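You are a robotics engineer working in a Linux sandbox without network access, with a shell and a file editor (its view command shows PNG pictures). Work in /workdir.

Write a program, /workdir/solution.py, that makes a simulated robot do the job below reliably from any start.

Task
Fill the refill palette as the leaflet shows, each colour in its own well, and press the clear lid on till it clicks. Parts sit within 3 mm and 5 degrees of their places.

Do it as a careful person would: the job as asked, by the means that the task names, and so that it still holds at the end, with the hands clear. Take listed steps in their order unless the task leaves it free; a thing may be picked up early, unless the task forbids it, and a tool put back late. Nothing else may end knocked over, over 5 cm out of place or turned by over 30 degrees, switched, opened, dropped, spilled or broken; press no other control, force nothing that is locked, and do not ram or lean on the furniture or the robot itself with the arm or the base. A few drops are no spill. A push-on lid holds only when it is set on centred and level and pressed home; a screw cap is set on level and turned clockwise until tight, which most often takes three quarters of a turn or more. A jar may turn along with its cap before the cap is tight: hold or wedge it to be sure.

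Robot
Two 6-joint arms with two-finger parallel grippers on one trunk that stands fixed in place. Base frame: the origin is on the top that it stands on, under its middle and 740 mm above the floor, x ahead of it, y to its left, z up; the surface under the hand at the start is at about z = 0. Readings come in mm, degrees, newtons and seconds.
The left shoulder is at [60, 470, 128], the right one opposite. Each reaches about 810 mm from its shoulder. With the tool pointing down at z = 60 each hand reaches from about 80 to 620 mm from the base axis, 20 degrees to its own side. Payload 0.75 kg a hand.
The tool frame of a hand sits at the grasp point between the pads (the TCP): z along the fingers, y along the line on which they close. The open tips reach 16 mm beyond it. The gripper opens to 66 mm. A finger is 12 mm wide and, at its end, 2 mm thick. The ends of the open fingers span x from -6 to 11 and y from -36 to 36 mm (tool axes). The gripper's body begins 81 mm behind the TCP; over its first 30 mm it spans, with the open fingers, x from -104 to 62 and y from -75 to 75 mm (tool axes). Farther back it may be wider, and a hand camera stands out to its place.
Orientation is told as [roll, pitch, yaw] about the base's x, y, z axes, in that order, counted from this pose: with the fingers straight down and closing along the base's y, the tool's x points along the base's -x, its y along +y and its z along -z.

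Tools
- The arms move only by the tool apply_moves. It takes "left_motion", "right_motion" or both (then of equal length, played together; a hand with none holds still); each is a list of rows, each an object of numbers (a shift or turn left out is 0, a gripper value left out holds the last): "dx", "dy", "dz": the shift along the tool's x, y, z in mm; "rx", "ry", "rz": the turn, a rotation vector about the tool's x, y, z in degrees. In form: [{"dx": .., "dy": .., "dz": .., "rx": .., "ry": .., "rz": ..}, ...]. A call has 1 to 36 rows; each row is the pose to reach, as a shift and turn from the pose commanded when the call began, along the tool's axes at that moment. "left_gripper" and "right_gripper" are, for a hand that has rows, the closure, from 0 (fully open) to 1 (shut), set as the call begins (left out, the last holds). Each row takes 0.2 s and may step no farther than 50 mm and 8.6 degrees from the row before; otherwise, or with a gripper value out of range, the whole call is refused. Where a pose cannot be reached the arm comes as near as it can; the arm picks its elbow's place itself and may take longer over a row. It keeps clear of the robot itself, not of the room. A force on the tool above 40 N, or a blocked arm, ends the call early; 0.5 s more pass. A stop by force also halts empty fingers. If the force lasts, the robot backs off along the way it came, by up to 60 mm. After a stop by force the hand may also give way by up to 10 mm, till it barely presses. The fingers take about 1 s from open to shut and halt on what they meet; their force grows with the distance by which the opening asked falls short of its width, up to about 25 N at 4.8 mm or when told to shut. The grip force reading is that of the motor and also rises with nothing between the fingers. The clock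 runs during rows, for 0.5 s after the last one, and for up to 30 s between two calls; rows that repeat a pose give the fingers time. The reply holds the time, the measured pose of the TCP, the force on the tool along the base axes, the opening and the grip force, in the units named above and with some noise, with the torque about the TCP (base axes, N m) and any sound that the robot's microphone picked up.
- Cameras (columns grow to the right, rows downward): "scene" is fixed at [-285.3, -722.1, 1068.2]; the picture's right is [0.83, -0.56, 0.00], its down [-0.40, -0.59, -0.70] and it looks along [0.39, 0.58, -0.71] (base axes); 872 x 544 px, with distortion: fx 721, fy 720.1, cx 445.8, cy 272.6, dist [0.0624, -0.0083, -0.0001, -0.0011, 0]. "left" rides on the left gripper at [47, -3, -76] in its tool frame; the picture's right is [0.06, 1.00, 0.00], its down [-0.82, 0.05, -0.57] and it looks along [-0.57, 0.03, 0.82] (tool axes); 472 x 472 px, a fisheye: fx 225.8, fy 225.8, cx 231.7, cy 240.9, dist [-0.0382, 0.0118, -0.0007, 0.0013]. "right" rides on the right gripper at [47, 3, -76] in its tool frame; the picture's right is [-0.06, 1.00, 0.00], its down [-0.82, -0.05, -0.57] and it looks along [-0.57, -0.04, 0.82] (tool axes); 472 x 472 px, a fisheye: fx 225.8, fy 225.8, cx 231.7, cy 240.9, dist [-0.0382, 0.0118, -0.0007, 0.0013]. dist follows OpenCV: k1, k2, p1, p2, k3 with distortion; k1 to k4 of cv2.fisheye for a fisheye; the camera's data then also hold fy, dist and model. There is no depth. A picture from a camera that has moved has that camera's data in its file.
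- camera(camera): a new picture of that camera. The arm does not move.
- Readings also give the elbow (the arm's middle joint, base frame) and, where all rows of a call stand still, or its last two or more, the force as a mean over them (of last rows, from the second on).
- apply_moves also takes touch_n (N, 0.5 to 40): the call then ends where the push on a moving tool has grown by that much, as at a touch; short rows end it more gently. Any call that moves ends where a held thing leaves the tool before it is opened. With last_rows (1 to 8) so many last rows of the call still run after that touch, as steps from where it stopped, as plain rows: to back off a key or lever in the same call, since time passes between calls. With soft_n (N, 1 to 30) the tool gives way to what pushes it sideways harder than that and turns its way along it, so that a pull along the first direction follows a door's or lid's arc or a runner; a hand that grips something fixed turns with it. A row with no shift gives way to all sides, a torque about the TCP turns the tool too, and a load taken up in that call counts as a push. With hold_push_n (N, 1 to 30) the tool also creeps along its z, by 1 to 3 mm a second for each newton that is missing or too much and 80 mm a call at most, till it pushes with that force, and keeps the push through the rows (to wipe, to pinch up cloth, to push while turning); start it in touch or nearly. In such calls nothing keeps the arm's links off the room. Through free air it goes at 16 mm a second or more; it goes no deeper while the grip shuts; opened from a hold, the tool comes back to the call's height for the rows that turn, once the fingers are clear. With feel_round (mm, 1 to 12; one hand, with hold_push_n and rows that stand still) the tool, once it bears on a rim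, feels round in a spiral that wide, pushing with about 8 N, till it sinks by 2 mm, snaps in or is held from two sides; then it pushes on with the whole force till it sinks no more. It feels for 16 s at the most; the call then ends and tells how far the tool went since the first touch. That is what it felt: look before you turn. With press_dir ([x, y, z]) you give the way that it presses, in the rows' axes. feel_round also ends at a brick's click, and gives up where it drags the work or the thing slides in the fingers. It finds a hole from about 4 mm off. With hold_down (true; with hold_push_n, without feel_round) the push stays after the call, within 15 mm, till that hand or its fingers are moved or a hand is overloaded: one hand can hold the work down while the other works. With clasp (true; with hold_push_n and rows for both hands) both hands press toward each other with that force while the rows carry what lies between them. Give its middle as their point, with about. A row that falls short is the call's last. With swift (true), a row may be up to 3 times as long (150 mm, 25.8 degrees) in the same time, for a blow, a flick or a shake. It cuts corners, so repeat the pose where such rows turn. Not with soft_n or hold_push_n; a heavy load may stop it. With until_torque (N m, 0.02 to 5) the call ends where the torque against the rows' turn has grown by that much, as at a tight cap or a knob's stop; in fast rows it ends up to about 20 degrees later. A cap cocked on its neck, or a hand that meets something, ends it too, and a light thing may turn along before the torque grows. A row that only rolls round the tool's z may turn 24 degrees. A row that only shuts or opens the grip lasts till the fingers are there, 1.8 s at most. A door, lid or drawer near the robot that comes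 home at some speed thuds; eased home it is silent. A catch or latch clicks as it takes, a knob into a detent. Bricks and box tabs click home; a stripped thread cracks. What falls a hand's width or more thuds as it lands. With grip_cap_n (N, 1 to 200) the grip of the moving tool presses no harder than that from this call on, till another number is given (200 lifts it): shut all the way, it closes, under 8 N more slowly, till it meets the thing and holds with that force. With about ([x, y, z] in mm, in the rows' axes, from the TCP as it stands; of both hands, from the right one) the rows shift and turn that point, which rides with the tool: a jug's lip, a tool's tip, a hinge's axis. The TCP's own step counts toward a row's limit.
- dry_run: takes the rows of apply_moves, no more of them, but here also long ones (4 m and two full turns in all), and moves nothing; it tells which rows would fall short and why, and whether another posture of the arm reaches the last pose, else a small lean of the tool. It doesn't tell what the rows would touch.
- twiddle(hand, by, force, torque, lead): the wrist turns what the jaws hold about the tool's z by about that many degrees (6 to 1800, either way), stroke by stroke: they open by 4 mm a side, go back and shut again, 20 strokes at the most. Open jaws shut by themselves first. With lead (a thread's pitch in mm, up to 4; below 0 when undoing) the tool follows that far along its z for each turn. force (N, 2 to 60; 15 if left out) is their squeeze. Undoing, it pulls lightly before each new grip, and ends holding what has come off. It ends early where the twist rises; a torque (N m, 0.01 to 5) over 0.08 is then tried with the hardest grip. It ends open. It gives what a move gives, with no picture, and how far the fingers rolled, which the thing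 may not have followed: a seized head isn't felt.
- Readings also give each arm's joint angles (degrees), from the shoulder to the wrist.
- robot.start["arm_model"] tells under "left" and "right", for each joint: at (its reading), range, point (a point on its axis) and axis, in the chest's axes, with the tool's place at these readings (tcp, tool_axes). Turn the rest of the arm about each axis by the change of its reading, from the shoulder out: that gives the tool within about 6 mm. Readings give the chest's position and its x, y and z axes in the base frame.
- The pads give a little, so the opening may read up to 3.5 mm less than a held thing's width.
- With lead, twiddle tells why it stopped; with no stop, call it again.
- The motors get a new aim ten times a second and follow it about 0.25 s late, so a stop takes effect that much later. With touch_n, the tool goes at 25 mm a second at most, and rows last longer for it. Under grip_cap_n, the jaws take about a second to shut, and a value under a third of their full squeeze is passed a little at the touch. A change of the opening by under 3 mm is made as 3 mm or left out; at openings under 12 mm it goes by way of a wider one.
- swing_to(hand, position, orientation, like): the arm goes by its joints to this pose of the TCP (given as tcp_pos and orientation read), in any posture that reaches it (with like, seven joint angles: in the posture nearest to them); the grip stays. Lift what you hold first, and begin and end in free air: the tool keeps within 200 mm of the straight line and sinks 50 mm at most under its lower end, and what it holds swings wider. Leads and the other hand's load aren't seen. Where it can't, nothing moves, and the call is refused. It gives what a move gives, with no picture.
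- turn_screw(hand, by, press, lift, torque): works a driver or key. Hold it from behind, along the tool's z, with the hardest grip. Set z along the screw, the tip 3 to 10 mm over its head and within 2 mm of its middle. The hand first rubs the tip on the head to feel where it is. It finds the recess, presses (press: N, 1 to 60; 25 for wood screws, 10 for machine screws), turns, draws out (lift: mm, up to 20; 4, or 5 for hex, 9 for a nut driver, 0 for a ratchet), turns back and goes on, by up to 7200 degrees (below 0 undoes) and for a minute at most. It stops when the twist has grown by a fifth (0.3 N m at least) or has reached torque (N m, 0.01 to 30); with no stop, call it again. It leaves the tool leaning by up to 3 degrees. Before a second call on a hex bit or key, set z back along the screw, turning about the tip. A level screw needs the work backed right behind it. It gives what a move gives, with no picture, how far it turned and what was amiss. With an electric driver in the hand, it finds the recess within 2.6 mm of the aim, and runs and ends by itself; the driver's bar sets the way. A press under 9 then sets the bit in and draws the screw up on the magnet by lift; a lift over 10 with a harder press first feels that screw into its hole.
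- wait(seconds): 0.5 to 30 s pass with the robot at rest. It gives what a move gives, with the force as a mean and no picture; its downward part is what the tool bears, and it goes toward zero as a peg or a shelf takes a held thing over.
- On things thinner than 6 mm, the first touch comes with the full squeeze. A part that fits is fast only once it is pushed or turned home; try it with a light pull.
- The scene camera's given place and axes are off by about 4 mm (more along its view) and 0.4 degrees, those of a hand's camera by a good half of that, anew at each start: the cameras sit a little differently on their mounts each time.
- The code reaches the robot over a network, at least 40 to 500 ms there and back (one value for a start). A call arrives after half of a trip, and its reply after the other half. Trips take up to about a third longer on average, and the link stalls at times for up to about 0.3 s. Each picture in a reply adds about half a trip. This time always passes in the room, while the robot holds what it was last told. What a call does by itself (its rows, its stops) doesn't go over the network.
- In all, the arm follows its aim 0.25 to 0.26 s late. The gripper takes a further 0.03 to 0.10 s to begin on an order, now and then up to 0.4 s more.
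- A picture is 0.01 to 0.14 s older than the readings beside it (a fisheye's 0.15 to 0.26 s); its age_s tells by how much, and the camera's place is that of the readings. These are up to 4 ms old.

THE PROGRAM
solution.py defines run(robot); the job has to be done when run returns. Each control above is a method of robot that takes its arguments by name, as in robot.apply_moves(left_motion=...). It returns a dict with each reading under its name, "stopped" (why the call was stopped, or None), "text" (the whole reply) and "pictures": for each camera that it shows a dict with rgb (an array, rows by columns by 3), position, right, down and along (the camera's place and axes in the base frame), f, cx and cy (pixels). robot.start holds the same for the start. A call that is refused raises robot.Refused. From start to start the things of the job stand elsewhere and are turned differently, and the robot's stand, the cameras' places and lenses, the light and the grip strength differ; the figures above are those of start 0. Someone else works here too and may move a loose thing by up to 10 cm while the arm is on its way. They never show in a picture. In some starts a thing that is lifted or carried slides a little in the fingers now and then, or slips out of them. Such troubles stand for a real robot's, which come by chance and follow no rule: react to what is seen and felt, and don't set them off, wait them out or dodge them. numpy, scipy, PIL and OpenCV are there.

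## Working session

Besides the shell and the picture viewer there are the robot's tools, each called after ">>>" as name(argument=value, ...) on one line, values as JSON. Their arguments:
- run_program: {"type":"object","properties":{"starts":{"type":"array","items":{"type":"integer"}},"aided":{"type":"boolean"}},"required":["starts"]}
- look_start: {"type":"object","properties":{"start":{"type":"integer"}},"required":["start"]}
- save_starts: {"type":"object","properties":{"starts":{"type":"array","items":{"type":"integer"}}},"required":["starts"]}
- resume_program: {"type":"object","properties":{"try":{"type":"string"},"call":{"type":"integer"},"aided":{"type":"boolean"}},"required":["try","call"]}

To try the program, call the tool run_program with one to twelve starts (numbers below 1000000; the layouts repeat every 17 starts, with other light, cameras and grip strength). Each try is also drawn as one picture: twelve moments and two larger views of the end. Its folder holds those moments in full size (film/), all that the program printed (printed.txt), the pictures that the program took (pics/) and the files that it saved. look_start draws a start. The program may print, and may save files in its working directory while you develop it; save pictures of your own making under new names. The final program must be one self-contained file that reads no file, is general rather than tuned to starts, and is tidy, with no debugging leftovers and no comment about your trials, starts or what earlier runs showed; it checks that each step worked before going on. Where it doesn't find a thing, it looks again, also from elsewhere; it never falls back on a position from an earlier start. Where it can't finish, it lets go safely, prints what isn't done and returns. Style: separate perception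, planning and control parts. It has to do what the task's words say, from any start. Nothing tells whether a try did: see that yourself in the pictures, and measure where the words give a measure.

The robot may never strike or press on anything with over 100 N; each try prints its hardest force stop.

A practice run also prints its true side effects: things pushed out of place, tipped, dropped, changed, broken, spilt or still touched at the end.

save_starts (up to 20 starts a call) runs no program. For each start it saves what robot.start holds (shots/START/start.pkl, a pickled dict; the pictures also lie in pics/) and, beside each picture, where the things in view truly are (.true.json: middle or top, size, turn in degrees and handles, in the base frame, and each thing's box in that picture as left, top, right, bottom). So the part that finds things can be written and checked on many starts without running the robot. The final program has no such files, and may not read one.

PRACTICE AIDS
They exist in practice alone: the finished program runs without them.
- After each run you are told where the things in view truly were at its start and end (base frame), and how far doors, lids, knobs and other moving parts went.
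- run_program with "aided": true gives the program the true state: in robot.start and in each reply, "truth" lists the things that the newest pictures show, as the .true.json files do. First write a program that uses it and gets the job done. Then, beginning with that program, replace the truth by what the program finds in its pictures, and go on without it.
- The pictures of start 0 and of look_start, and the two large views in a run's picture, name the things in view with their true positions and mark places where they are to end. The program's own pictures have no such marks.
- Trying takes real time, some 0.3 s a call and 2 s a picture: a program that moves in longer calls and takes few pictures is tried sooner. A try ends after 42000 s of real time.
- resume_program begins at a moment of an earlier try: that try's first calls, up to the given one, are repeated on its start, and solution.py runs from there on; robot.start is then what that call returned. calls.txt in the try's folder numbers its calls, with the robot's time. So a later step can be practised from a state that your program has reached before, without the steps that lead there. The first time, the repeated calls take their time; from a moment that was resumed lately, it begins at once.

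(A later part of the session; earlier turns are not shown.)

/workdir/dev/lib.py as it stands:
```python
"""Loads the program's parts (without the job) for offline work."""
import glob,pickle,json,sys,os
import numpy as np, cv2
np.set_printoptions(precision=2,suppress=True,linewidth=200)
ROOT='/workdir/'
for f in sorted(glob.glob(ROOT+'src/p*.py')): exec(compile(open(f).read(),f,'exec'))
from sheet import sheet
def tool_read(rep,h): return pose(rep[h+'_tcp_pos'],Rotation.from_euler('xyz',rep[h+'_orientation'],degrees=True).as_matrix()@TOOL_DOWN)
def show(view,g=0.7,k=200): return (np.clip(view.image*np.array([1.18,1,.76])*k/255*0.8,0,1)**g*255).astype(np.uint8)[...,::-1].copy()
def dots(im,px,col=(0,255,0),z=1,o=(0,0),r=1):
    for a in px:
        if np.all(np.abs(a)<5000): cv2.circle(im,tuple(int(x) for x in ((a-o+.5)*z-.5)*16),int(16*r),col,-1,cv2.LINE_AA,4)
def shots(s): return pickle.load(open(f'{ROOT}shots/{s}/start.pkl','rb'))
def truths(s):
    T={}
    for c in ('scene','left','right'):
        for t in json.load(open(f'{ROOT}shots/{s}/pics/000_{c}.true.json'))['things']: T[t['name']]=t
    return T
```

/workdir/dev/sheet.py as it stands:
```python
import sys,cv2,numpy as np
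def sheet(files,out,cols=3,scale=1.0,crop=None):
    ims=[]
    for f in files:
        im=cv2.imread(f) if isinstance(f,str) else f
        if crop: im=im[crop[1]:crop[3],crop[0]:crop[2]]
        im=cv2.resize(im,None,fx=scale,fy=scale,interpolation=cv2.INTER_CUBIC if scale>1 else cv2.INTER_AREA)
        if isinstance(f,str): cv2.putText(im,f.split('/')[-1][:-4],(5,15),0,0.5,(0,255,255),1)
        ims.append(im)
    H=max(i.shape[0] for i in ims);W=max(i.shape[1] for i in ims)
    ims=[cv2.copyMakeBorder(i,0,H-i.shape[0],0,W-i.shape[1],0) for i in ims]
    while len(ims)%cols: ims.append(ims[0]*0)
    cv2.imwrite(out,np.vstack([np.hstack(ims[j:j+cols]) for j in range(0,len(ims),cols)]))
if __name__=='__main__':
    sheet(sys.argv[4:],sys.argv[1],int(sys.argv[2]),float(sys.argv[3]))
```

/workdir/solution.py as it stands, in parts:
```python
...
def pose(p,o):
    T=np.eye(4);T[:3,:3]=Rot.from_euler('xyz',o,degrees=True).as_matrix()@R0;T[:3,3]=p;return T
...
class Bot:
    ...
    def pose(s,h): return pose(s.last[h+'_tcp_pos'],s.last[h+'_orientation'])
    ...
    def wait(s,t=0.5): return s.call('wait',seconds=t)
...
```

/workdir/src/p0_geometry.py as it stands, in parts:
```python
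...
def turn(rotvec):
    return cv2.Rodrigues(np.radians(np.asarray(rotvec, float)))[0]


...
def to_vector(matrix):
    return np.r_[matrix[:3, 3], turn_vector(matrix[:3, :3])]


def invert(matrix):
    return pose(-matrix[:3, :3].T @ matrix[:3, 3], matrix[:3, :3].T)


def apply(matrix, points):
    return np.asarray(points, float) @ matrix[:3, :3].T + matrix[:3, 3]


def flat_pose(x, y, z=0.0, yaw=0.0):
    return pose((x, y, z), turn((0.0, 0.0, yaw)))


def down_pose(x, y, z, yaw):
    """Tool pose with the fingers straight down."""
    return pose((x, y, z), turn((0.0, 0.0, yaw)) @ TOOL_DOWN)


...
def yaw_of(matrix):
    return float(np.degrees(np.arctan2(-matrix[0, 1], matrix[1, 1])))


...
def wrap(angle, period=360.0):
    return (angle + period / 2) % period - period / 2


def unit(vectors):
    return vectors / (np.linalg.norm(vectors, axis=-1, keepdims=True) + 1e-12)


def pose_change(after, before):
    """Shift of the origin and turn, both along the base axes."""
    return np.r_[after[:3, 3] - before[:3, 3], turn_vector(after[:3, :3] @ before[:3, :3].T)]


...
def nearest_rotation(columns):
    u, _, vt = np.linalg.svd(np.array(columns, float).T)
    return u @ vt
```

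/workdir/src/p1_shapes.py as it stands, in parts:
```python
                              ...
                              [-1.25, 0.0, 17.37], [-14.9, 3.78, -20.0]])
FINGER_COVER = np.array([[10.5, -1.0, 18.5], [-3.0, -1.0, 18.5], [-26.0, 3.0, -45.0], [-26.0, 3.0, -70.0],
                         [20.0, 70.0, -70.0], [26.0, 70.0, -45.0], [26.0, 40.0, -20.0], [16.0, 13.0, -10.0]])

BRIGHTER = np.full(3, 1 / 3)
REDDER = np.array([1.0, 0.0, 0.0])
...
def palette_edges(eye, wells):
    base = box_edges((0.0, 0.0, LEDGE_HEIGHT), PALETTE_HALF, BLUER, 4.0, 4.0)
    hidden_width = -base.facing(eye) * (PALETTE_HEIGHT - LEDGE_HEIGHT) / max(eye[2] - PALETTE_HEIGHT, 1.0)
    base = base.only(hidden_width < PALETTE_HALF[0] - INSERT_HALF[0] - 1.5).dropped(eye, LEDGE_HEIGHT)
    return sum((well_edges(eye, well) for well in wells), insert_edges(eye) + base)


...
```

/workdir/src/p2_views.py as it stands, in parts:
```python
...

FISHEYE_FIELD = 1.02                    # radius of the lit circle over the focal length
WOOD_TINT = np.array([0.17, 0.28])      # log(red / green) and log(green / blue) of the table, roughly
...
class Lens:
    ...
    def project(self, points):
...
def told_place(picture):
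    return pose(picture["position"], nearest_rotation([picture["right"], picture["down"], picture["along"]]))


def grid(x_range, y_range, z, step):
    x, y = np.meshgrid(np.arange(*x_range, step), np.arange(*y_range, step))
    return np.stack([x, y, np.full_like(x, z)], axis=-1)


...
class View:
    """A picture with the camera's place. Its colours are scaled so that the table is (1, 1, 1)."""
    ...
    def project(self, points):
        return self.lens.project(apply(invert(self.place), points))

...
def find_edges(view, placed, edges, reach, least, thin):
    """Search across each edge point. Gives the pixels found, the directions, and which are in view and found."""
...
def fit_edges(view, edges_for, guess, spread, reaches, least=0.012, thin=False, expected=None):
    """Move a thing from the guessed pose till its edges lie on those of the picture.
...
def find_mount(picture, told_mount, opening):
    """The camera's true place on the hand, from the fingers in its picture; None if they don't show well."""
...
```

View /workdir/tmp/a.png

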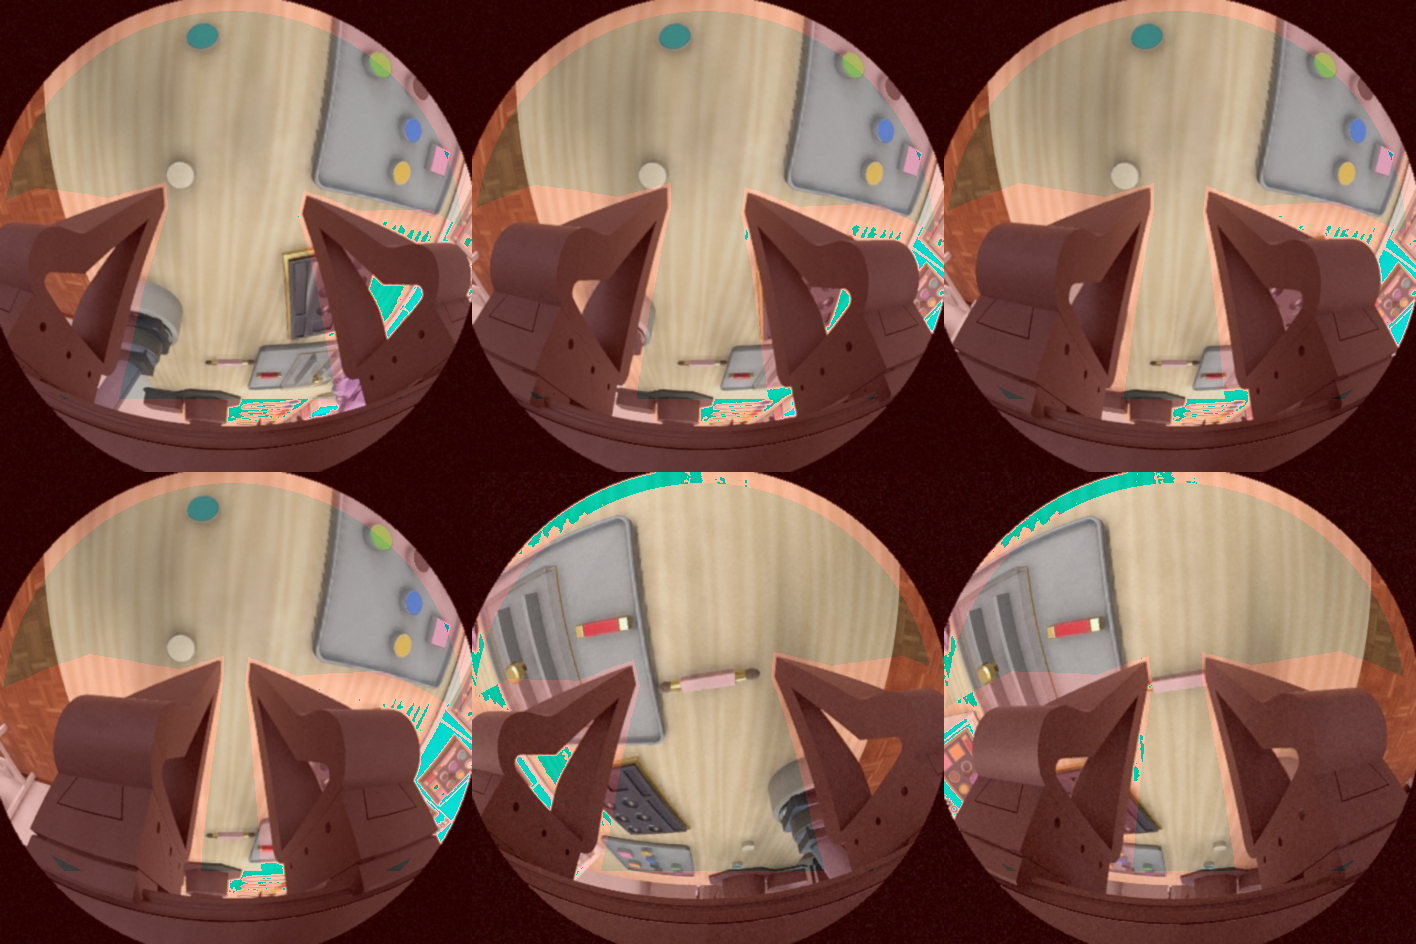

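```bash
cd /workdir && python3 - <<'E'
import re
s=open('src/p1_shapes.py').read()
a=s.index('FINGER_COVER');b=s.index('BRIGHTER =')
s=s[:a]+'''FINGER_COVER = np.array([[10.0, -0.7, 18.3], [-2.5, -0.7, 18.3], [-26.0, 4.5, -45.0], [-26.0, 4.5, -70.0],
                         [20.0, 70.0, -70.0], [19.0, 70.0, -35.0], [19.0, 25.0, -25.0], [15.5, 13.0, -10.0]])

'''+s[b:]
open('src/p1_shapes.py','w').write(s)
E
cat > dev/u1.py <<'E'
from lib import *
ims=[]
for s in range(17):
    st=shots(s);o=[]
    for h in ('left','right'):
        p=st['pictures'][h];im=p['rgb'].max(2);Y,X=np.nonzero(cv2.medianBlur(im,5)>45);r=np.hypot(X-p['cx'],Y-p['cy']);r2=np.hypot(X-235.5,Y-235.5);o+=[p['f'],np.percentile(r,99.9),np.percentile(r,99.9)/p['f'],np.percentile(r2,99.9)]
    if s<6: print(np.array(o))
L=pickle.load(open('../runs/004_start1/log.pkl','rb'))
for i,(n,kw,r) in enumerate(L[:30]):
    if n=='camera':
        h=kw['camera'];p=r['pictures'][h];m0=invert(tool_read(last,h))@told_place(p);o=last[h+'_opening']
        m=find_mount(p,m0,o)
        v=View(p,told_place(p),m if m is not None else m0,o);im=show(v);im[v.free==0,2]=im[v.free==0,2]//2+100;ims.append(im)
    else: last=r
sheet([ims[i] for i in (0,3,10)],'../tmp/a.png',3,1)
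E
cd dev && python3 u1.py
```

```text
[225.8  246.25   1.09 246.32 225.8  246.84   1.09 252.34]
[225.8  246.13   1.09 245.59 225.8  246.49   1.09 246.11]
[225.8  245.82   1.09 246.97 225.8  246.51   1.09 250.26]
[225.8  245.58   1.09 245.4  225.8  247.07   1.09 247.29]
[225.8  246.28   1.09 246.05 225.8  246.19   1.09 248.04]
[225.8  245.75   1.09 250.42 225.8  246.48   1.09 248.21]
```

View /workdir/tmp/a.png

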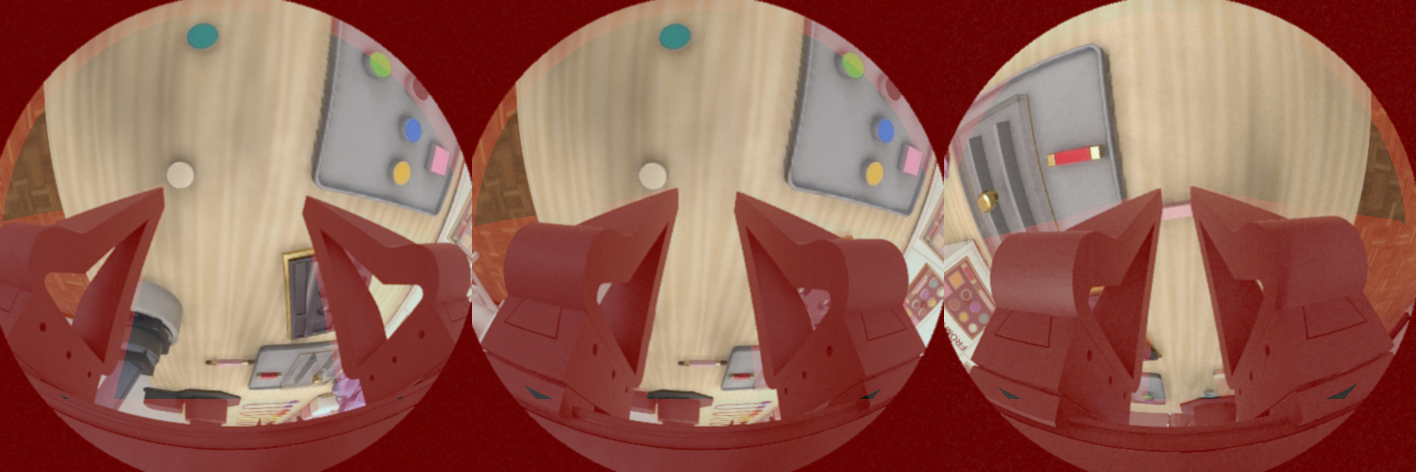

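```bash
cd /workdir && sed -i 's/FISHEYE_FIELD = 1.02 /FISHEYE_FIELD = 1.06 /' src/p2_views.py && sed -i 's/\[20.0, 70.0, -70.0\], \[19.0, 70.0, -35.0\]/[-10.0, 70.0, -70.0], [19.0, 70.0, -35.0]/' src/p1_shapes.py && cat > src/p4_arm_model.py <<'E'
# ======================================================================================
# Planning: the arm's kinematics
# ======================================================================================

DRIVEN_JOINTS = [0, 1, 3, 4, 5, 6]
SWIVEL, SHOULDER, ELBOW, FOREARM, WRIST, ROLL = range(6)
EASY_POSTURE = np.array([0.0, 20.0, 50.0, 0.0, 110.0, 0.0])


class Chain:
    """One arm as its joint readings describe it."""

    def __init__(self, start, hand):
        model = start["arm_model"][hand]
        chest = pose(start["chest position"], nearest_rotation(start["chest axes"]))
        self.zero = np.array(model["at"])[DRIVEN_JOINTS]
        self.limits = np.array(model["range"])[DRIVEN_JOINTS]
        self.axes = unit(np.array(model["axis"])[DRIVEN_JOINTS]) @ chest[:3, :3].T
        self.points = apply(chest, np.array(model["point"])[DRIVEN_JOINTS])
        self.tool = chest @ pose(model["tcp"], nearest_rotation(model["tool_axes"]))
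        self.yaw_rates = np.round(self.jacobian(EASY_POSTURE)[5])

    def _links(self, joints):
        frames = [np.eye(4)]
        for axis, point, angle in zip(self.axes, self.points, joints - self.zero):
            rotation = turn(axis * angle)
            frames.append(frames[-1] @ pose(point - rotation @ point, rotation))
        return np.array(frames[1:])

    def forward(self, joints):
        return self._links(joints)[-1] @ self.tool

    def pivots(self, joints):
        """The axes of the joints and a point on each."""
        links = self._links(joints)
        return (np.einsum("nij,nj->ni", links[:, :3, :3], self.axes),
                np.einsum("nij,nj->ni", links[:, :3, :3], self.points) + links[:, :3, 3])

    def jacobian(self, joints, point=None):
        """Shift of a point of the tool (the TCP if none is given) and turn, for a degree of each joint."""
        axes, points = self.pivots(joints)
        point = self.forward(joints)[:3, 3] if point is None else point
        return np.vstack([np.radians(np.cross(axes, point - points)).T, axes.T])

    def bearing(self, point):
        return float(np.degrees(np.arctan2(point[1] - self.points[SWIVEL, 1], point[0] - self.points[SWIVEL, 0])))

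    def _posture_towards(self, goal):
        joints = EASY_POSTURE.copy()
        swivel = self.bearing(goal[:3, 3]) - self.bearing(self.forward(joints)[:3, 3])
        joints[SWIVEL] = wrap(swivel) * self.yaw_rates[SWIVEL]
        joints[ROLL] = wrap(yaw_of(goal) - yaw_of(self.forward(joints))) * self.yaw_rates[ROLL]
        return joints

    def inverse(self, goal, near=None):
        joints = self._posture_towards(goal) if near is None else np.array(near, float)
        for _ in range(30):
            step = np.linalg.lstsq(self.jacobian(joints), pose_change(goal, self.forward(joints)), rcond=1e-6)[0]
            joints += step / max(1.0, np.abs(step).max() / 25.0)
            if np.abs(step).max() < 1e-3:
                break
        return joints

    def room(self, goal):
        """Degrees between the posture for this pose and the nearest joint limit; below 0 if out of reach."""
        joints = self.inverse(goal)
        if np.abs(pose_change(goal, self.forward(joints))).max() > 0.1:
            return -90.0
        return float(np.min([joints - self.limits[:, 0], self.limits[:, 1] - joints]))
E
cat > dev/ctl0.py <<'E'
class Arm0:
    def __init__(s,robot,hand):
        s.r=robot;s.h=hand;s.chain=Chain(robot.start,hand);s.take(robot.start);s.command=s.read.copy()
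        s.sag=np.array([0,-1.1,-.5,0,.1,0.])
    def take(s,rep):
        s.rep=rep;s.read=pose(rep[s.h+'_tcp_pos'],Rotation.from_euler('xyz',rep[s.h+'_orientation'],degrees=True).as_matrix()@TOOL_DOWN)
        s.q=s.chain.inverse(s.read,np.array(rep[s.h+'_joint angles'])[DRIVEN_JOINTS])
        if rep['stopped']: print('STOP',rep['stopped'])
    def swing(s,q):
        s.command=s.chain.forward(q+s.sag);s.u=q+s.sag
        s.take(s.r.swing_to(hand=s.h,position=s.command[:3,3].tolist(),orientation=Rotation.from_matrix(s.command[:3,:3]@TOOL_DOWN).as_euler('xyz',degrees=True).tolist(),like=np.insert(q,2,0).tolist()))
    def rows(s,us,**kw):
        I=invert(s.command);Ts=[s.chain.forward(u) for u in us];s.command=Ts[-1];s.u=us[-1]
        s.take(s.r.apply_moves(**{s.h+'_motion':[dict(zip(('dx','dy','dz','rx','ry','rz'),to_vector(I@T).tolist())) for T in Ts]},**kw))
E
cat > dev/wrap.py <<'E'

# ---- practice logging (not part of the final program)
import pickle as _pickle, traceback as _tb, time as _time
_LOG=[];_NOTES=[]
def note(kind,**kw): _NOTES.append((len(_LOG)-1,kind,kw))
class _Spy:
    def __init__(s,r):
        s._r=r;s.start=r.start;s.Refused=r.Refused;s._rec('start',{},r.start)
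    def _rec(s,name,kw,rep):
        rep=dict(rep)
        if rep.get('pictures'):
            for p in rep['pictures'].values(): p['call']=len(_LOG)
            rep['pictures']={k:{a:(cv2.imencode('.png',b)[1] if a=='rgb' else b) for a,b in p.items()} for k,p in rep['pictures'].items()}
        _LOG.append((name,kw,rep))
    def __getattr__(s,name):
        def call(**kw):
            rep=getattr(s._r,name)(**kw);s._rec(name,kw,rep);return rep
        return call
_run=run
def run(robot):
    t=_time.time()
    try: _run(_Spy(robot))
    except Exception: print(_tb.format_exc()[-1500:])
    finally:
        _pickle.dump((_LOG,_NOTES),open('log.pkl','wb'))
        print('calls',len(_LOG),'pics',sum(l[0]=='camera' for l in _LOG),'real',int(_time.time()-t),'cpu',int(_time.process_time()))
def truth(rep,name):
    for t in rep['truth']:
        if name in t['name']: return t
E
cat > dev/build.sh <<'E'
#!/bin/bash
# build.sh [extra files...]: practice build; build.sh final: the plain program
cd /workdir
if [ "$1" = final ]; then python3 - <<'P'
import glob
open('solution.py','w').write('\n\n\n'.join(open(f).read().strip('\n') for f in sorted(glob.glob('src/p*.py')))+'\n')
P
else for f in src/p*.py "$@" dev/wrap.py; do cat $f; echo; echo; done > solution.py; fi
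python3 -c "import ast;ast.parse(open('solution.py').read())"; wc -l solution.py
E
chmod +x dev/build.sh
cat > dev/j1.py <<'E'
def run(robot):
    A={h:Arm0(robot,h) for h in ('left','right')}
    park={'left':down_pose(330,480,220,0),'right':down_pose(350,-470,230,0)}
    for h in ('right','left'): A[h].swing(A[h].chain.inverse(park[h]))
    robot.wait(seconds=0.5);rep=robot.camera(camera='scene')
    px,py,_=truth(rep,'refill palette')['centre']
    for h,sg in (('left',1),('right',-1)):
        a=A[h]
        V=[(px,py,130,0,0,0),(px,py,110,90,0,0),(px-20,py,110,180,0,0),(px,py,110,-90,0,0),(px,py,60,20,0,0),(px-40,py+30*sg,70,110,0,0),(px+40,py-50*sg,90,-140,0,0),
           (px,py,130,0,15,0),(px,py,130,0,-15,0),(px,py,130,-60*sg,0,15),(px-30,py+30*sg,130,-60*sg,0,-15),
           (px,py+150*sg,130,0,0,0),(px,py+230*sg,150,60*sg,0,0),(130,py+120*sg,130,130*sg,0,0),(110,sg*230,170,110*sg,0,0),(120,sg*100,90,90*sg,0,0),(px+40,py+200*sg,170,30*sg,0,0)]
        if h=='right': V[-3:]=[(110,-170,170,-110,0,0),(120,-80,90,-90,0,0),(px+40,-170,170,-30,0,0)]
        for x,y,z,yaw,roll,pitch in V:
            g=down_pose(x,y,z,yaw);g[:3,:3]=turn((roll,pitch,0))@g[:3,:3]
            if a.chain.room(g)<3: print('skip',h,x,y,z,yaw);continue
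            q=a.chain.inverse(g)
            try: a.swing(q)
            except robot.Refused as e: print('refused',h,x,y,z,yaw,e);continue
            u=a.u.copy();amp=np.array([.6,1.6,.9,.6,.6,.6])
            a.rows([u+amp*k for k in (.5,1,1,0,-1,-1,-1)]+[u]);q0=a.q.copy()
            a.rows([u+amp*k for k in (.5,1,1,1)]+[u]);q1=a.q.copy()
            a.rows([u+amp*k for k in (-.8,-.8,.65,.65,-.5,-.5,.3,.3,0,0)])
            robot.camera(camera=h);note('view',hand=h,q=a.q,u=u,q0=q0,q1=q1,amp=amp)
        a.swing(a.chain.inverse(park[h]))
E
dev/build.sh dev/ctl0.py dev/j1.py; cd dev; python3 - <<'E'
from lib import *
st=shots(0)
for h in ('left','right'):
    c=Chain(st,h);print(c.yaw_rates)
    for g in (down_pose(330,480,220,0),down_pose(350,-470,230,0),down_pose(300,30,130,0),down_pose(400,-80,25,0),down_pose(400,180,25,0),down_pose(62,234,25,180),down_pose(70,333,25,90)): print(h,g[:3,3],c.inverse(g),c.room(g))
E
```

```text
542 solution.py
[-1.  0.  0. -0. -0.  1.]
left [330. 480. 220.] [ -2.08 -16.73 109.17  -0.    87.61  -2.14] 38.39477227866041
left [ 350. -470.  230.] [ 72.87  64.25  -0.     0.02 115.76  72.81] -90.0
left [300.  30. 130.] [61.4  30.26 64.97  0.04 84.78 61.33] 39.73691101988612
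left [400. -80.  25.] [58.29 61.28 29.37  0.03 89.37 58.23] -90.0
left [400. 180.  25.] [40.48 26.07 93.18  0.03 60.78 40.4 ] 43.927021936179614
left [ 62. 234.  25.] [ 89.53  -7.39 141.41  -0.05  45.97 -90.5 ] 36.59244506692119
left [ 70. 333.  25.] [ 85.81 -28.32 159.03   0.01  49.25 175.74] -0.7403942149968543
[ 1. -0.  0.  0. -0. -1.]
right [330. 480. 220.] [ 74.11  64.77   0.     0.02 115.23  74.1 ] -90.0
right [ 350. -470.  230.] [ -0.05 -13.11 103.85   0.    89.3   -0.07] 36.695307370404706
right [300.  30. 130.] [64.34 45.77 37.49  0.04 96.75 64.33] 24.22743250849124
right [400. -80.  25.] [48.89 38.78 70.64  0.04 70.6  48.86] 31.21557092983199
right [400. 180.  25.] [62.36 71.32 10.65  0.03 98.05 62.35] -90.0
right [ 62. 234.  25.] [ 89.85  69.01  15.03  -0.04  95.96 -90.17] -90.0
right [ 70. 333.  25.] [ 89.28  74.49   4.16   0.   101.39  -0.74] -90.0
```

>>> run_program(starts=[0,2,3], aided=true)

```text
start 0: the program ran to its end; ended at 279 s after 156 calls; force stops 0; side effects: none; picture: runs/009_start0/film.png
truly, at the start (base frame, mm): refill palette middle [299.0, -2.0, 7.0], turned -6.0 degrees; cream eyeshadow refill middle [134.0, 176.0, 6.0], turned 171.0 degrees; gold eyeshadow refill middle [283.0, 213.0, 10.0], turned -90.0 degrees; brown eyeshadow refill middle [283.0, 357.0, 10.0], turned -90.0 degrees; teal eyeshadow refill middle [117.0, 225.0, 6.0], turned 18.0 degrees; purple eyeshadow refill middle [229.0, 357.0, 10.0], turned -90.0 degrees; black eyeshadow refill middle [283.0, 309.0, 10.0], turned -90.0 degrees; pink blusher refill middle [342.0, 245.0, 10.0], turned -86.0 degrees; orange blusher refill middle [342.0, 325.0, 10.0], turned -95.0 degrees; double-ended brush middle [93.0, -104.0, 6.0],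 turned 38.0 degrees; mini lip gloss middle [214.0, -268.0, 10.0], turned -84.0 degrees; clear palette lid middle [314.0, -208.0, 28.0], turned -89.0 degrees; palette leaflet middle [515.0, 60.0, 133.0], turned -90.0 degrees; lid tray middle [284.0, -208.0, 13.0], turned -89.0 degrees; blue eyeshadow refill middle [283.0, 261.0, 10.0], turned -90.0 degrees; green eyeshadow refill middle [229.0, 309.0, 10.0], turned -90.0 degrees
truly, at the end (base frame, mm): refill palette middle [299.0, -2.0, 7.0], turned -6.0 degrees; cream eyeshadow refill middle [134.0, 176.0, 6.0], turned 171.0 degrees; gold eyeshadow refill middle [283.0, 213.0, 10.0], turned -90.0 degrees; brown eyeshadow refill middle [283.0, 357.0, 10.0], turned -90.0 degrees; teal eyeshadow refill middle [117.0, 225.0, 6.0], turned 18.0 degrees; purple eyeshadow refill middle [229.0, 357.0, 10.0], turned -90.0 degrees; black eyeshadow refill middle [283.0, 309.0, 10.0], turned -90.0 degrees; pink blusher refill middle [342.0, 245.0, 10.0], turned -86.0 degrees; orange blusher refill middle [342.0, 325.0, 10.0], turned -95.0 degrees; double-ended brush middle [93.0, -104.0, 6.0], turned 38.0 degrees; mini lip gloss middle [214.0, -268.0, 10.0], turned -84.0 degrees; clear palette lid middle [314.0, -208.0, 28.0], turned -89.0 degrees; lit mirror middle [475.0, -542.0, 105.0], turned -90.0 degrees; blue plug middle [351.0, -536.0, 5.0], turned -90.0 degrees; blue plug middle [349.0, -604.0, 5.0], turned -90.0 degrees; blue lead middle [246.0, -570.0, 2.0]
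skip left 259.0 28.0 70 110
skip left 339.0 -52.0 90 -140
skip left 299.0 -2.0 130 0
skip right 339.0 48.0 90 -140
calls 157 pics 31 real 278 cpu 1

start 2: the program ran to its end; ended at 278 s after 156 calls; force stops 0; side effects: none; picture: runs/009_start2/film.png
truly, at the start (base frame, mm): refill palette middle [256.0, 63.0, 7.0], turned -152.0 degrees; cream eyeshadow refill middle [141.0, 303.0, 6.0], turned -16.0 degrees; gold eyeshadow refill middle [283.0, 213.0, 10.0], turned -90.0 degrees; brown eyeshadow refill middle [283.0, 357.0, 10.0], turned -90.0 degrees; teal eyeshadow refill middle [71.0, 199.0, 6.0], turned 121.0 degrees; purple eyeshadow refill middle [229.0, 357.0, 10.0], turned -90.0 degrees; black eyeshadow refill middle [283.0, 309.0, 10.0], turned -90.0 degrees; pink blusher refill middle [342.0, 245.0, 10.0], turned -86.0 degrees; orange blusher refill middle [342.0, 325.0, 10.0], turned -95.0 degrees; double-ended brush middle [102.0, -70.0, 6.0], turned -16.0 degrees; mini lip gloss middle [215.0, -149.0, 10.0], turned -82.0 degrees; clear palette lid middle [310.0, -210.0, 28.0], turned -90.0 degrees; palette leaflet middle [514.0, 115.0, 133.0], turned -89.0 degrees; lid tray middle [280.0, -210.0, 13.0], turned -90.0 degrees; refill tray middle [285.0, 285.0, 7.0], turned -90.0 degrees; blue eyeshadow refill middle [283.0, 261.0, 10.0], turned -90.0 degrees
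truly, at the end (base frame, mm): refill palette middle [256.0, 63.0, 7.0], turned -152.0 degrees; cream eyeshadow refill middle [141.0, 303.0, 6.0], turned -16.0 degrees; gold eyeshadow refill middle [283.0, 213.0, 10.0], turned -90.0 degrees; brown eyeshadow refill middle [283.0, 357.0, 10.0], turned -90.0 degrees; teal eyeshadow refill middle [71.0, 199.0, 6.0], turned 121.0 degrees; purple eyeshadow refill middle [229.0, 357.0, 10.0], turned -90.0 degrees; black eyeshadow refill middle [283.0, 309.0, 10.0], turned -90.0 degrees; pink blusher refill middle [342.0, 245.0, 10.0], turned -86.0 degrees; orange blusher refill middle [342.0, 325.0, 10.0], turned -95.0 degrees; double-ended brush middle [102.0, -70.0, 6.0], turned -16.0 degrees; mini lip gloss middle [215.0, -149.0, 10.0], turned -82.0 degrees; clear palette lid middle [310.0, -210.0, 28.0], turned -90.0 degrees; lit mirror middle [475.0, -542.0, 105.0], turned -90.0 degrees; blue plug middle [351.0, -536.0, 5.0], turned -90.0 degrees; blue plug middle [349.0, -604.0, 5.0], turned -90.0 degrees; blue lead middle [246.0, -570.0, 2.0]
skip left 216.0 93.0 70 110
skip right 296.0 113.0 90 -140
skip right 256.0 63.0 130 0
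skip right 256.0 63.0 130 60
calls 157 pics 31 real 281 cpu 1

start 3: the program ran to its end; ended at 290 s after 156 calls; force stops 0; side effects: none; picture: runs/009_start3/film.png
truly, at the start (base frame, mm): refill palette middle [301.0, 34.0, 7.0], turned 78.0 degrees; cream eyeshadow refill middle [134.0, 180.0, 6.0], turned 66.0 degrees; gold eyeshadow refill middle [283.0, 213.0, 10.0], turned -90.0 degrees; brown eyeshadow refill middle [283.0, 357.0, 10.0], turned -90.0 degrees; teal eyeshadow refill middle [98.0, 256.0, 6.0], turned -58.0 degrees; purple eyeshadow refill middle [229.0, 357.0, 10.0], turned -90.0 degrees; black eyeshadow refill middle [283.0, 309.0, 10.0], turned -90.0 degrees; pink blusher refill middle [342.0, 245.0, 10.0], turned -86.0 degrees; orange blusher refill middle [342.0, 325.0, 10.0], turned -95.0 degrees; double-ended brush middle [89.0, -180.0, 6.0], turned -115.0 degrees; mini lip gloss middle [138.0, -270.0, 6.0], turned 167.0 degrees; clear palette lid middle [315.0, -236.0, 28.0], turned -88.0 degrees; lit mirror middle [475.0, -542.0, 105.0], turned -90.0 degrees; blue plug middle [350.0, -536.0, 5.0], turned -90.0 degrees; purple pyjama top middle [528.0, -353.0, 44.0], its own corners (two of the hem, then the upper outer ends) [[622.0, -345.0, 4.0], [518.0, -371.0, 2.0], [609.0, -224.0, 12.0], [597.0, -412.0, 1.0]], the middle of its top edge [418.0, -321.0, 4.0], 12% lying open; blue plug middle [349.0, -604.0, 5.0], turned -90.0 degrees
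truly, at the end (base frame, mm): refill palette middle [301.0, 34.0, 7.0], turned 78.0 degrees; cream eyeshadow refill middle [134.0, 180.0, 6.0], turned 66.0 degrees; gold eyeshadow refill middle [283.0, 213.0, 10.0], turned -90.0 degrees; brown eyeshadow refill middle [283.0, 357.0, 10.0], turned -90.0 degrees; teal eyeshadow refill middle [98.0, 256.0, 6.0], turned -58.0 degrees; purple eyeshadow refill middle [229.0, 357.0, 10.0], turned -90.0 degrees; black eyeshadow refill middle [283.0, 309.0, 10.0], turned -90.0 degrees; pink blusher refill middle [342.0, 245.0, 10.0], turned -86.0 degrees; orange blusher refill middle [342.0, 325.0, 10.0], turned -95.0 degrees; double-ended brush middle [89.0, -180.0, 6.0], turned -115.0 degrees; mini lip gloss middle [138.0, -270.0, 6.0], turned 167.0 degrees; clear palette lid middle [315.0, -236.0, 28.0], turned -88.0 degrees; lit mirror middle [475.0, -542.0, 105.0], turned -90.0 degrees; blue plug middle [350.0, -536.0, 5.0], turned -90.0 degrees; blue plug middle [349.0, -604.0, 5.0], turned -90.0 degrees; blue lead middle [246.0, -570.0, 2.0]
skip left 261.0 64.0 70 110
skip right 341.0 84.0 90 -140
skip right 301.0 34.0 130 0
skip right 301.0 34.0 130 60
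calls 157 pics 31 real 280 cpu 1
```

```bash
cd /workdir && cat > src/p3_finding.py <<'E'
# ======================================================================================
# Perception: finding and measuring the things
# ======================================================================================


def stencil(half, yaw, step, margin=0.0, is_round=False):
    """A thing's footprint, grown by the margin, as a kernel for a map with this step."""
    span = np.arange(-(reach := int(np.ceil((np.hypot(*half) + 12.0) / step))), reach + 1) * step
    x, y = np.meshgrid(span, span)
    along, across = np.abs(np.stack([x, y], axis=-1) @ turn((0.0, 0.0, yaw))[:2, :2]).transpose(2, 0, 1)
    outside = np.hypot(x, y) - half[0] if is_round else np.maximum(along - half[0], across - half[1])
    return np.clip((margin - outside) / step + 0.5, 0.0, 1.0).astype(np.float32)


def covered_mean(values, seen, kernel):
    """Mean of the values in view under the kernel, and the share of it that is in view."""
    kernel = kernel / kernel.sum()
    share = cv2.filter2D(seen, -1, kernel, borderType=cv2.BORDER_CONSTANT)
    return cv2.filter2D(values * seen, -1, kernel, borderType=cv2.BORDER_CONSTANT) / np.maximum(share, 1e-3), share


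def best_matches(likeness, seen, points, half, yaws, border, count, is_round=False):
    """Places where a footprint is like the thing and its border is not: (score, x, y, yaw), best first."""
    step = points[0, 1, 0] - points[0, 0, 0]
    likeness, seen = likeness.astype(np.float32), seen.astype(np.float32)
    scores = []
    for yaw in yaws:
        inside, inside_share = covered_mean(likeness, seen, stencil(half, yaw, step, -1.0, is_round))
        ring = stencil(half, yaw, step, border, is_round) - stencil(half, yaw, step, 1.0, is_round)
        around, around_share = covered_mean(likeness, seen, ring)
        scores.append((inside - around) * np.clip(np.minimum(inside_share, around_share) / 0.5, 0.0, 1.0) ** 2)
    best, best_yaw = np.max(scores, axis=0), np.argmax(scores, axis=0)
    matches = []
    for _ in range(count):
        index = np.unravel_index(np.argmax(best), best.shape)
        if best[index] <= 0:
            break
        matches.append((float(best[index]), points[index][0], points[index][1], yaws[best_yaw[index]]))
        best[np.linalg.norm(points - points[index], axis=-1) < max(min(half), 12.0)] = 0.0
    return matches


def about(centre, radius):
    return (centre[0] - radius, centre[0] + radius), (centre[1] - radius, centre[1] + radius)


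def track_palette(view, guess, empty_wells, spread):
    return fit_edges(view, lambda eye: palette_edges(eye, empty_wells), guess, spread, (5, 3, 2, 2))


def search_palette(view, area, empty_wells, spread):
    """The palette anywhere in the area, either way round; None if nothing there fits."""
    points = grid(*area, PALETTE_HEIGHT - 3.0, 3.0)
    colours, seen = view.colours(points)
    darkness = np.clip((0.6 - colours[..., 0]) / 0.25, 0.0, 1.0)
    fits = []
    for score, x, y, yaw in best_matches(darkness, seen, points, INSERT_HALF, np.arange(0, 180, 4), 11.0, 2):
        if score > 0.25:
            expected = flat_pose(x, y, 0.0, yaw)
            rough = fit_edges(view, insert_edges, expected, spread, (20, 14, 9, 6, 4), least=0.03).pose
            for half_turn in (flat_pose(0.0, 0.0), flat_pose(0.0, 0.0, 0.0, 180.0)):
                fits.append(track_palette(view, rough @ half_turn, empty_wells, spread))
    best = max(fits, key=lambda fit: fit.count, default=None)
    return best if best is not None and best.support > 0.5 and best.count > 60 else None
E
cat >> dev/lib.py <<'E'
def load(run):
    L,N=pickle.load(open(glob.glob(f'{ROOT}runs/{run}*/log.pkl')[0],'rb'))
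    return L,N
def picture(L,i,h=None):
    P=L[i][2]['pictures'];p=dict(P[h] if h else next(iter(P.values())));p['rgb']=cv2.imdecode(p['rgb'],1);return p
def tru(rep,name):
    for t in rep['truth']:
        if name in t['name']: return t
def overlay(v,T,edges,z=1):
    im=show(v)
    if z!=1: im=cv2.resize(im,None,fx=z,fy=z,interpolation=cv2.INTER_CUBIC)
    f,a,iv,g=find_edges(v,T,edges,2,.012,False);px=v.project(apply(T,edges.points));ok=g&(np.abs(((px-f)*a).sum(1))<.7)
    dots(im,px[ok],(0,255,0),z);dots(im,px[iv&~ok],(0,0,255),z);return im
E
cat > dev/u2.py <<'E'
from lib import *
import time
D={};ims=[]
for s in (0,2,3):
    L,N=load(f'009_start{s}');st=L[0][2];t=[tru(r,'refill palette') for n,k,r in L if n=='camera'][0];P=flat_pose(*t['centre'][:2],0,t['yaw'])
    M={}
    for h in ('left','right'):
        p=picture(L,0,h);M[h]=find_mount(p,invert(tool_read(st,h))@told_place(p),66)
    for i,k,d in N:
        h=d['hand'];c=Chain(st,h);v=View(picture(L,i),c.forward(d['q'])@M[h],M[h],66)
        t0=time.time();f=search_palette(v,about(P[:3,3],170),WELLS,(30,30,15,5,5,10))
        if f is None: print(s,i,h,'none');ims.append(show(v));continue
        e=to_vector(invert(P)@f.pose)
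        bad=abs(e[5])>20 or f.support<.7
        if bad or i%25==0: print(s,i,h,e,round(f.support,2),f.count,f.doubt,round(time.time()-t0,2))
        if bad: ims.append(overlay(v,f.pose,palette_edges(apply(invert(f.pose),v.eye),WELLS)))
        else: D.setdefault((s,h),[]).append(dict(d,tool=invert(f.pose)@c.forward(d['q']),doubt=f.doubt,P=P,chain=c,support=f.support))
pickle.dump(D,open('u2.pkl','wb'));print(len(ims),[len(v) for v in D.values()])
if ims: sheet(ims[:12],'../tmp/a.png',4,.8)
E
cd dev && python3 u2.py
```

```text
0 54 left none
0 59 left none
0 64 left none
0 69 left none
0 90 right [10.93 -6.46 -4.17 -2.6  -3.8  -5.72] 0.67 307 [0.09 0.07 0.19 0.32 0.2  0.08] 0.28
0 100 right [ 6.99 -2.83 -5.42 -3.04 -3.09 -5.29] 0.77 281 [0.07 0.07 0.15 0.26 0.14 0.08] 0.28
0 125 right [15.98 -1.58 -0.44 -1.16 -3.   -5.37] 0.82 305 [0.11 0.16 0.33 0.3  0.28 0.12] 0.28
0 135 right none
0 140 right none
0 145 right none
0 150 right [ 17.78 -14.12   4.2   -2.87  -2.24  -4.41] 0.86 185 [0.63 0.16 0.69 0.57 0.61 0.13] 0.28
2 64 left none
2 74 left none
2 100 right [ 2.41 -1.37 -2.82 -0.48 -0.66 -2.01] 0.79 352 [0.08 0.07 0.19 0.32 0.2  0.08] 0.29
2 125 right [ 2.64  0.33 -4.37 -0.64 -1.02 -2.21] 0.77 338 [0.14 0.08 0.24 0.32 0.19 0.09] 0.29
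2 135 right none
2 145 right none
2 150 right none
3 64 left none
3 69 left none
3 74 left none
3 79 left [-12.35  11.66   0.84   1.42   4.3   -1.7 ] 0.67 115 [0.37 0.8  0.96 0.41 0.48 0.3 ] 0.26
3 100 right [ 5.93  4.06 -2.58 -1.25 -1.01  2.25] 0.69 265 [0.1  0.09 0.21 0.34 0.24 0.09] 0.26
3 105 right [ 5.13  4.55 -3.28 -0.26 -1.24  2.17] 0.65 296 [0.1  0.07 0.19 0.33 0.2  0.09] 0.26
3 125 right [ 5.12  5.25 -1.87 -0.14  0.2   2.28] 0.85 309 [0.14 0.13 0.31 0.36 0.21 0.11] 0.26
3 135 right none
3 140 right none
3 145 right none
3 150 right [-14.31  -2.42   9.17  -1.8   -0.29  92.79] 0.57 82 [2.27 0.26 2.22 1.34 1.76 0.29] 0.26
3 155 right [ 1.31  8.57 -2.15 -2.98  2.31  1.96] 0.69 150 [0.75 0.24 1.12 0.79 0.93 0.2 ] 0.26
24 [10, 12, 14, 11, 12, 7]
```

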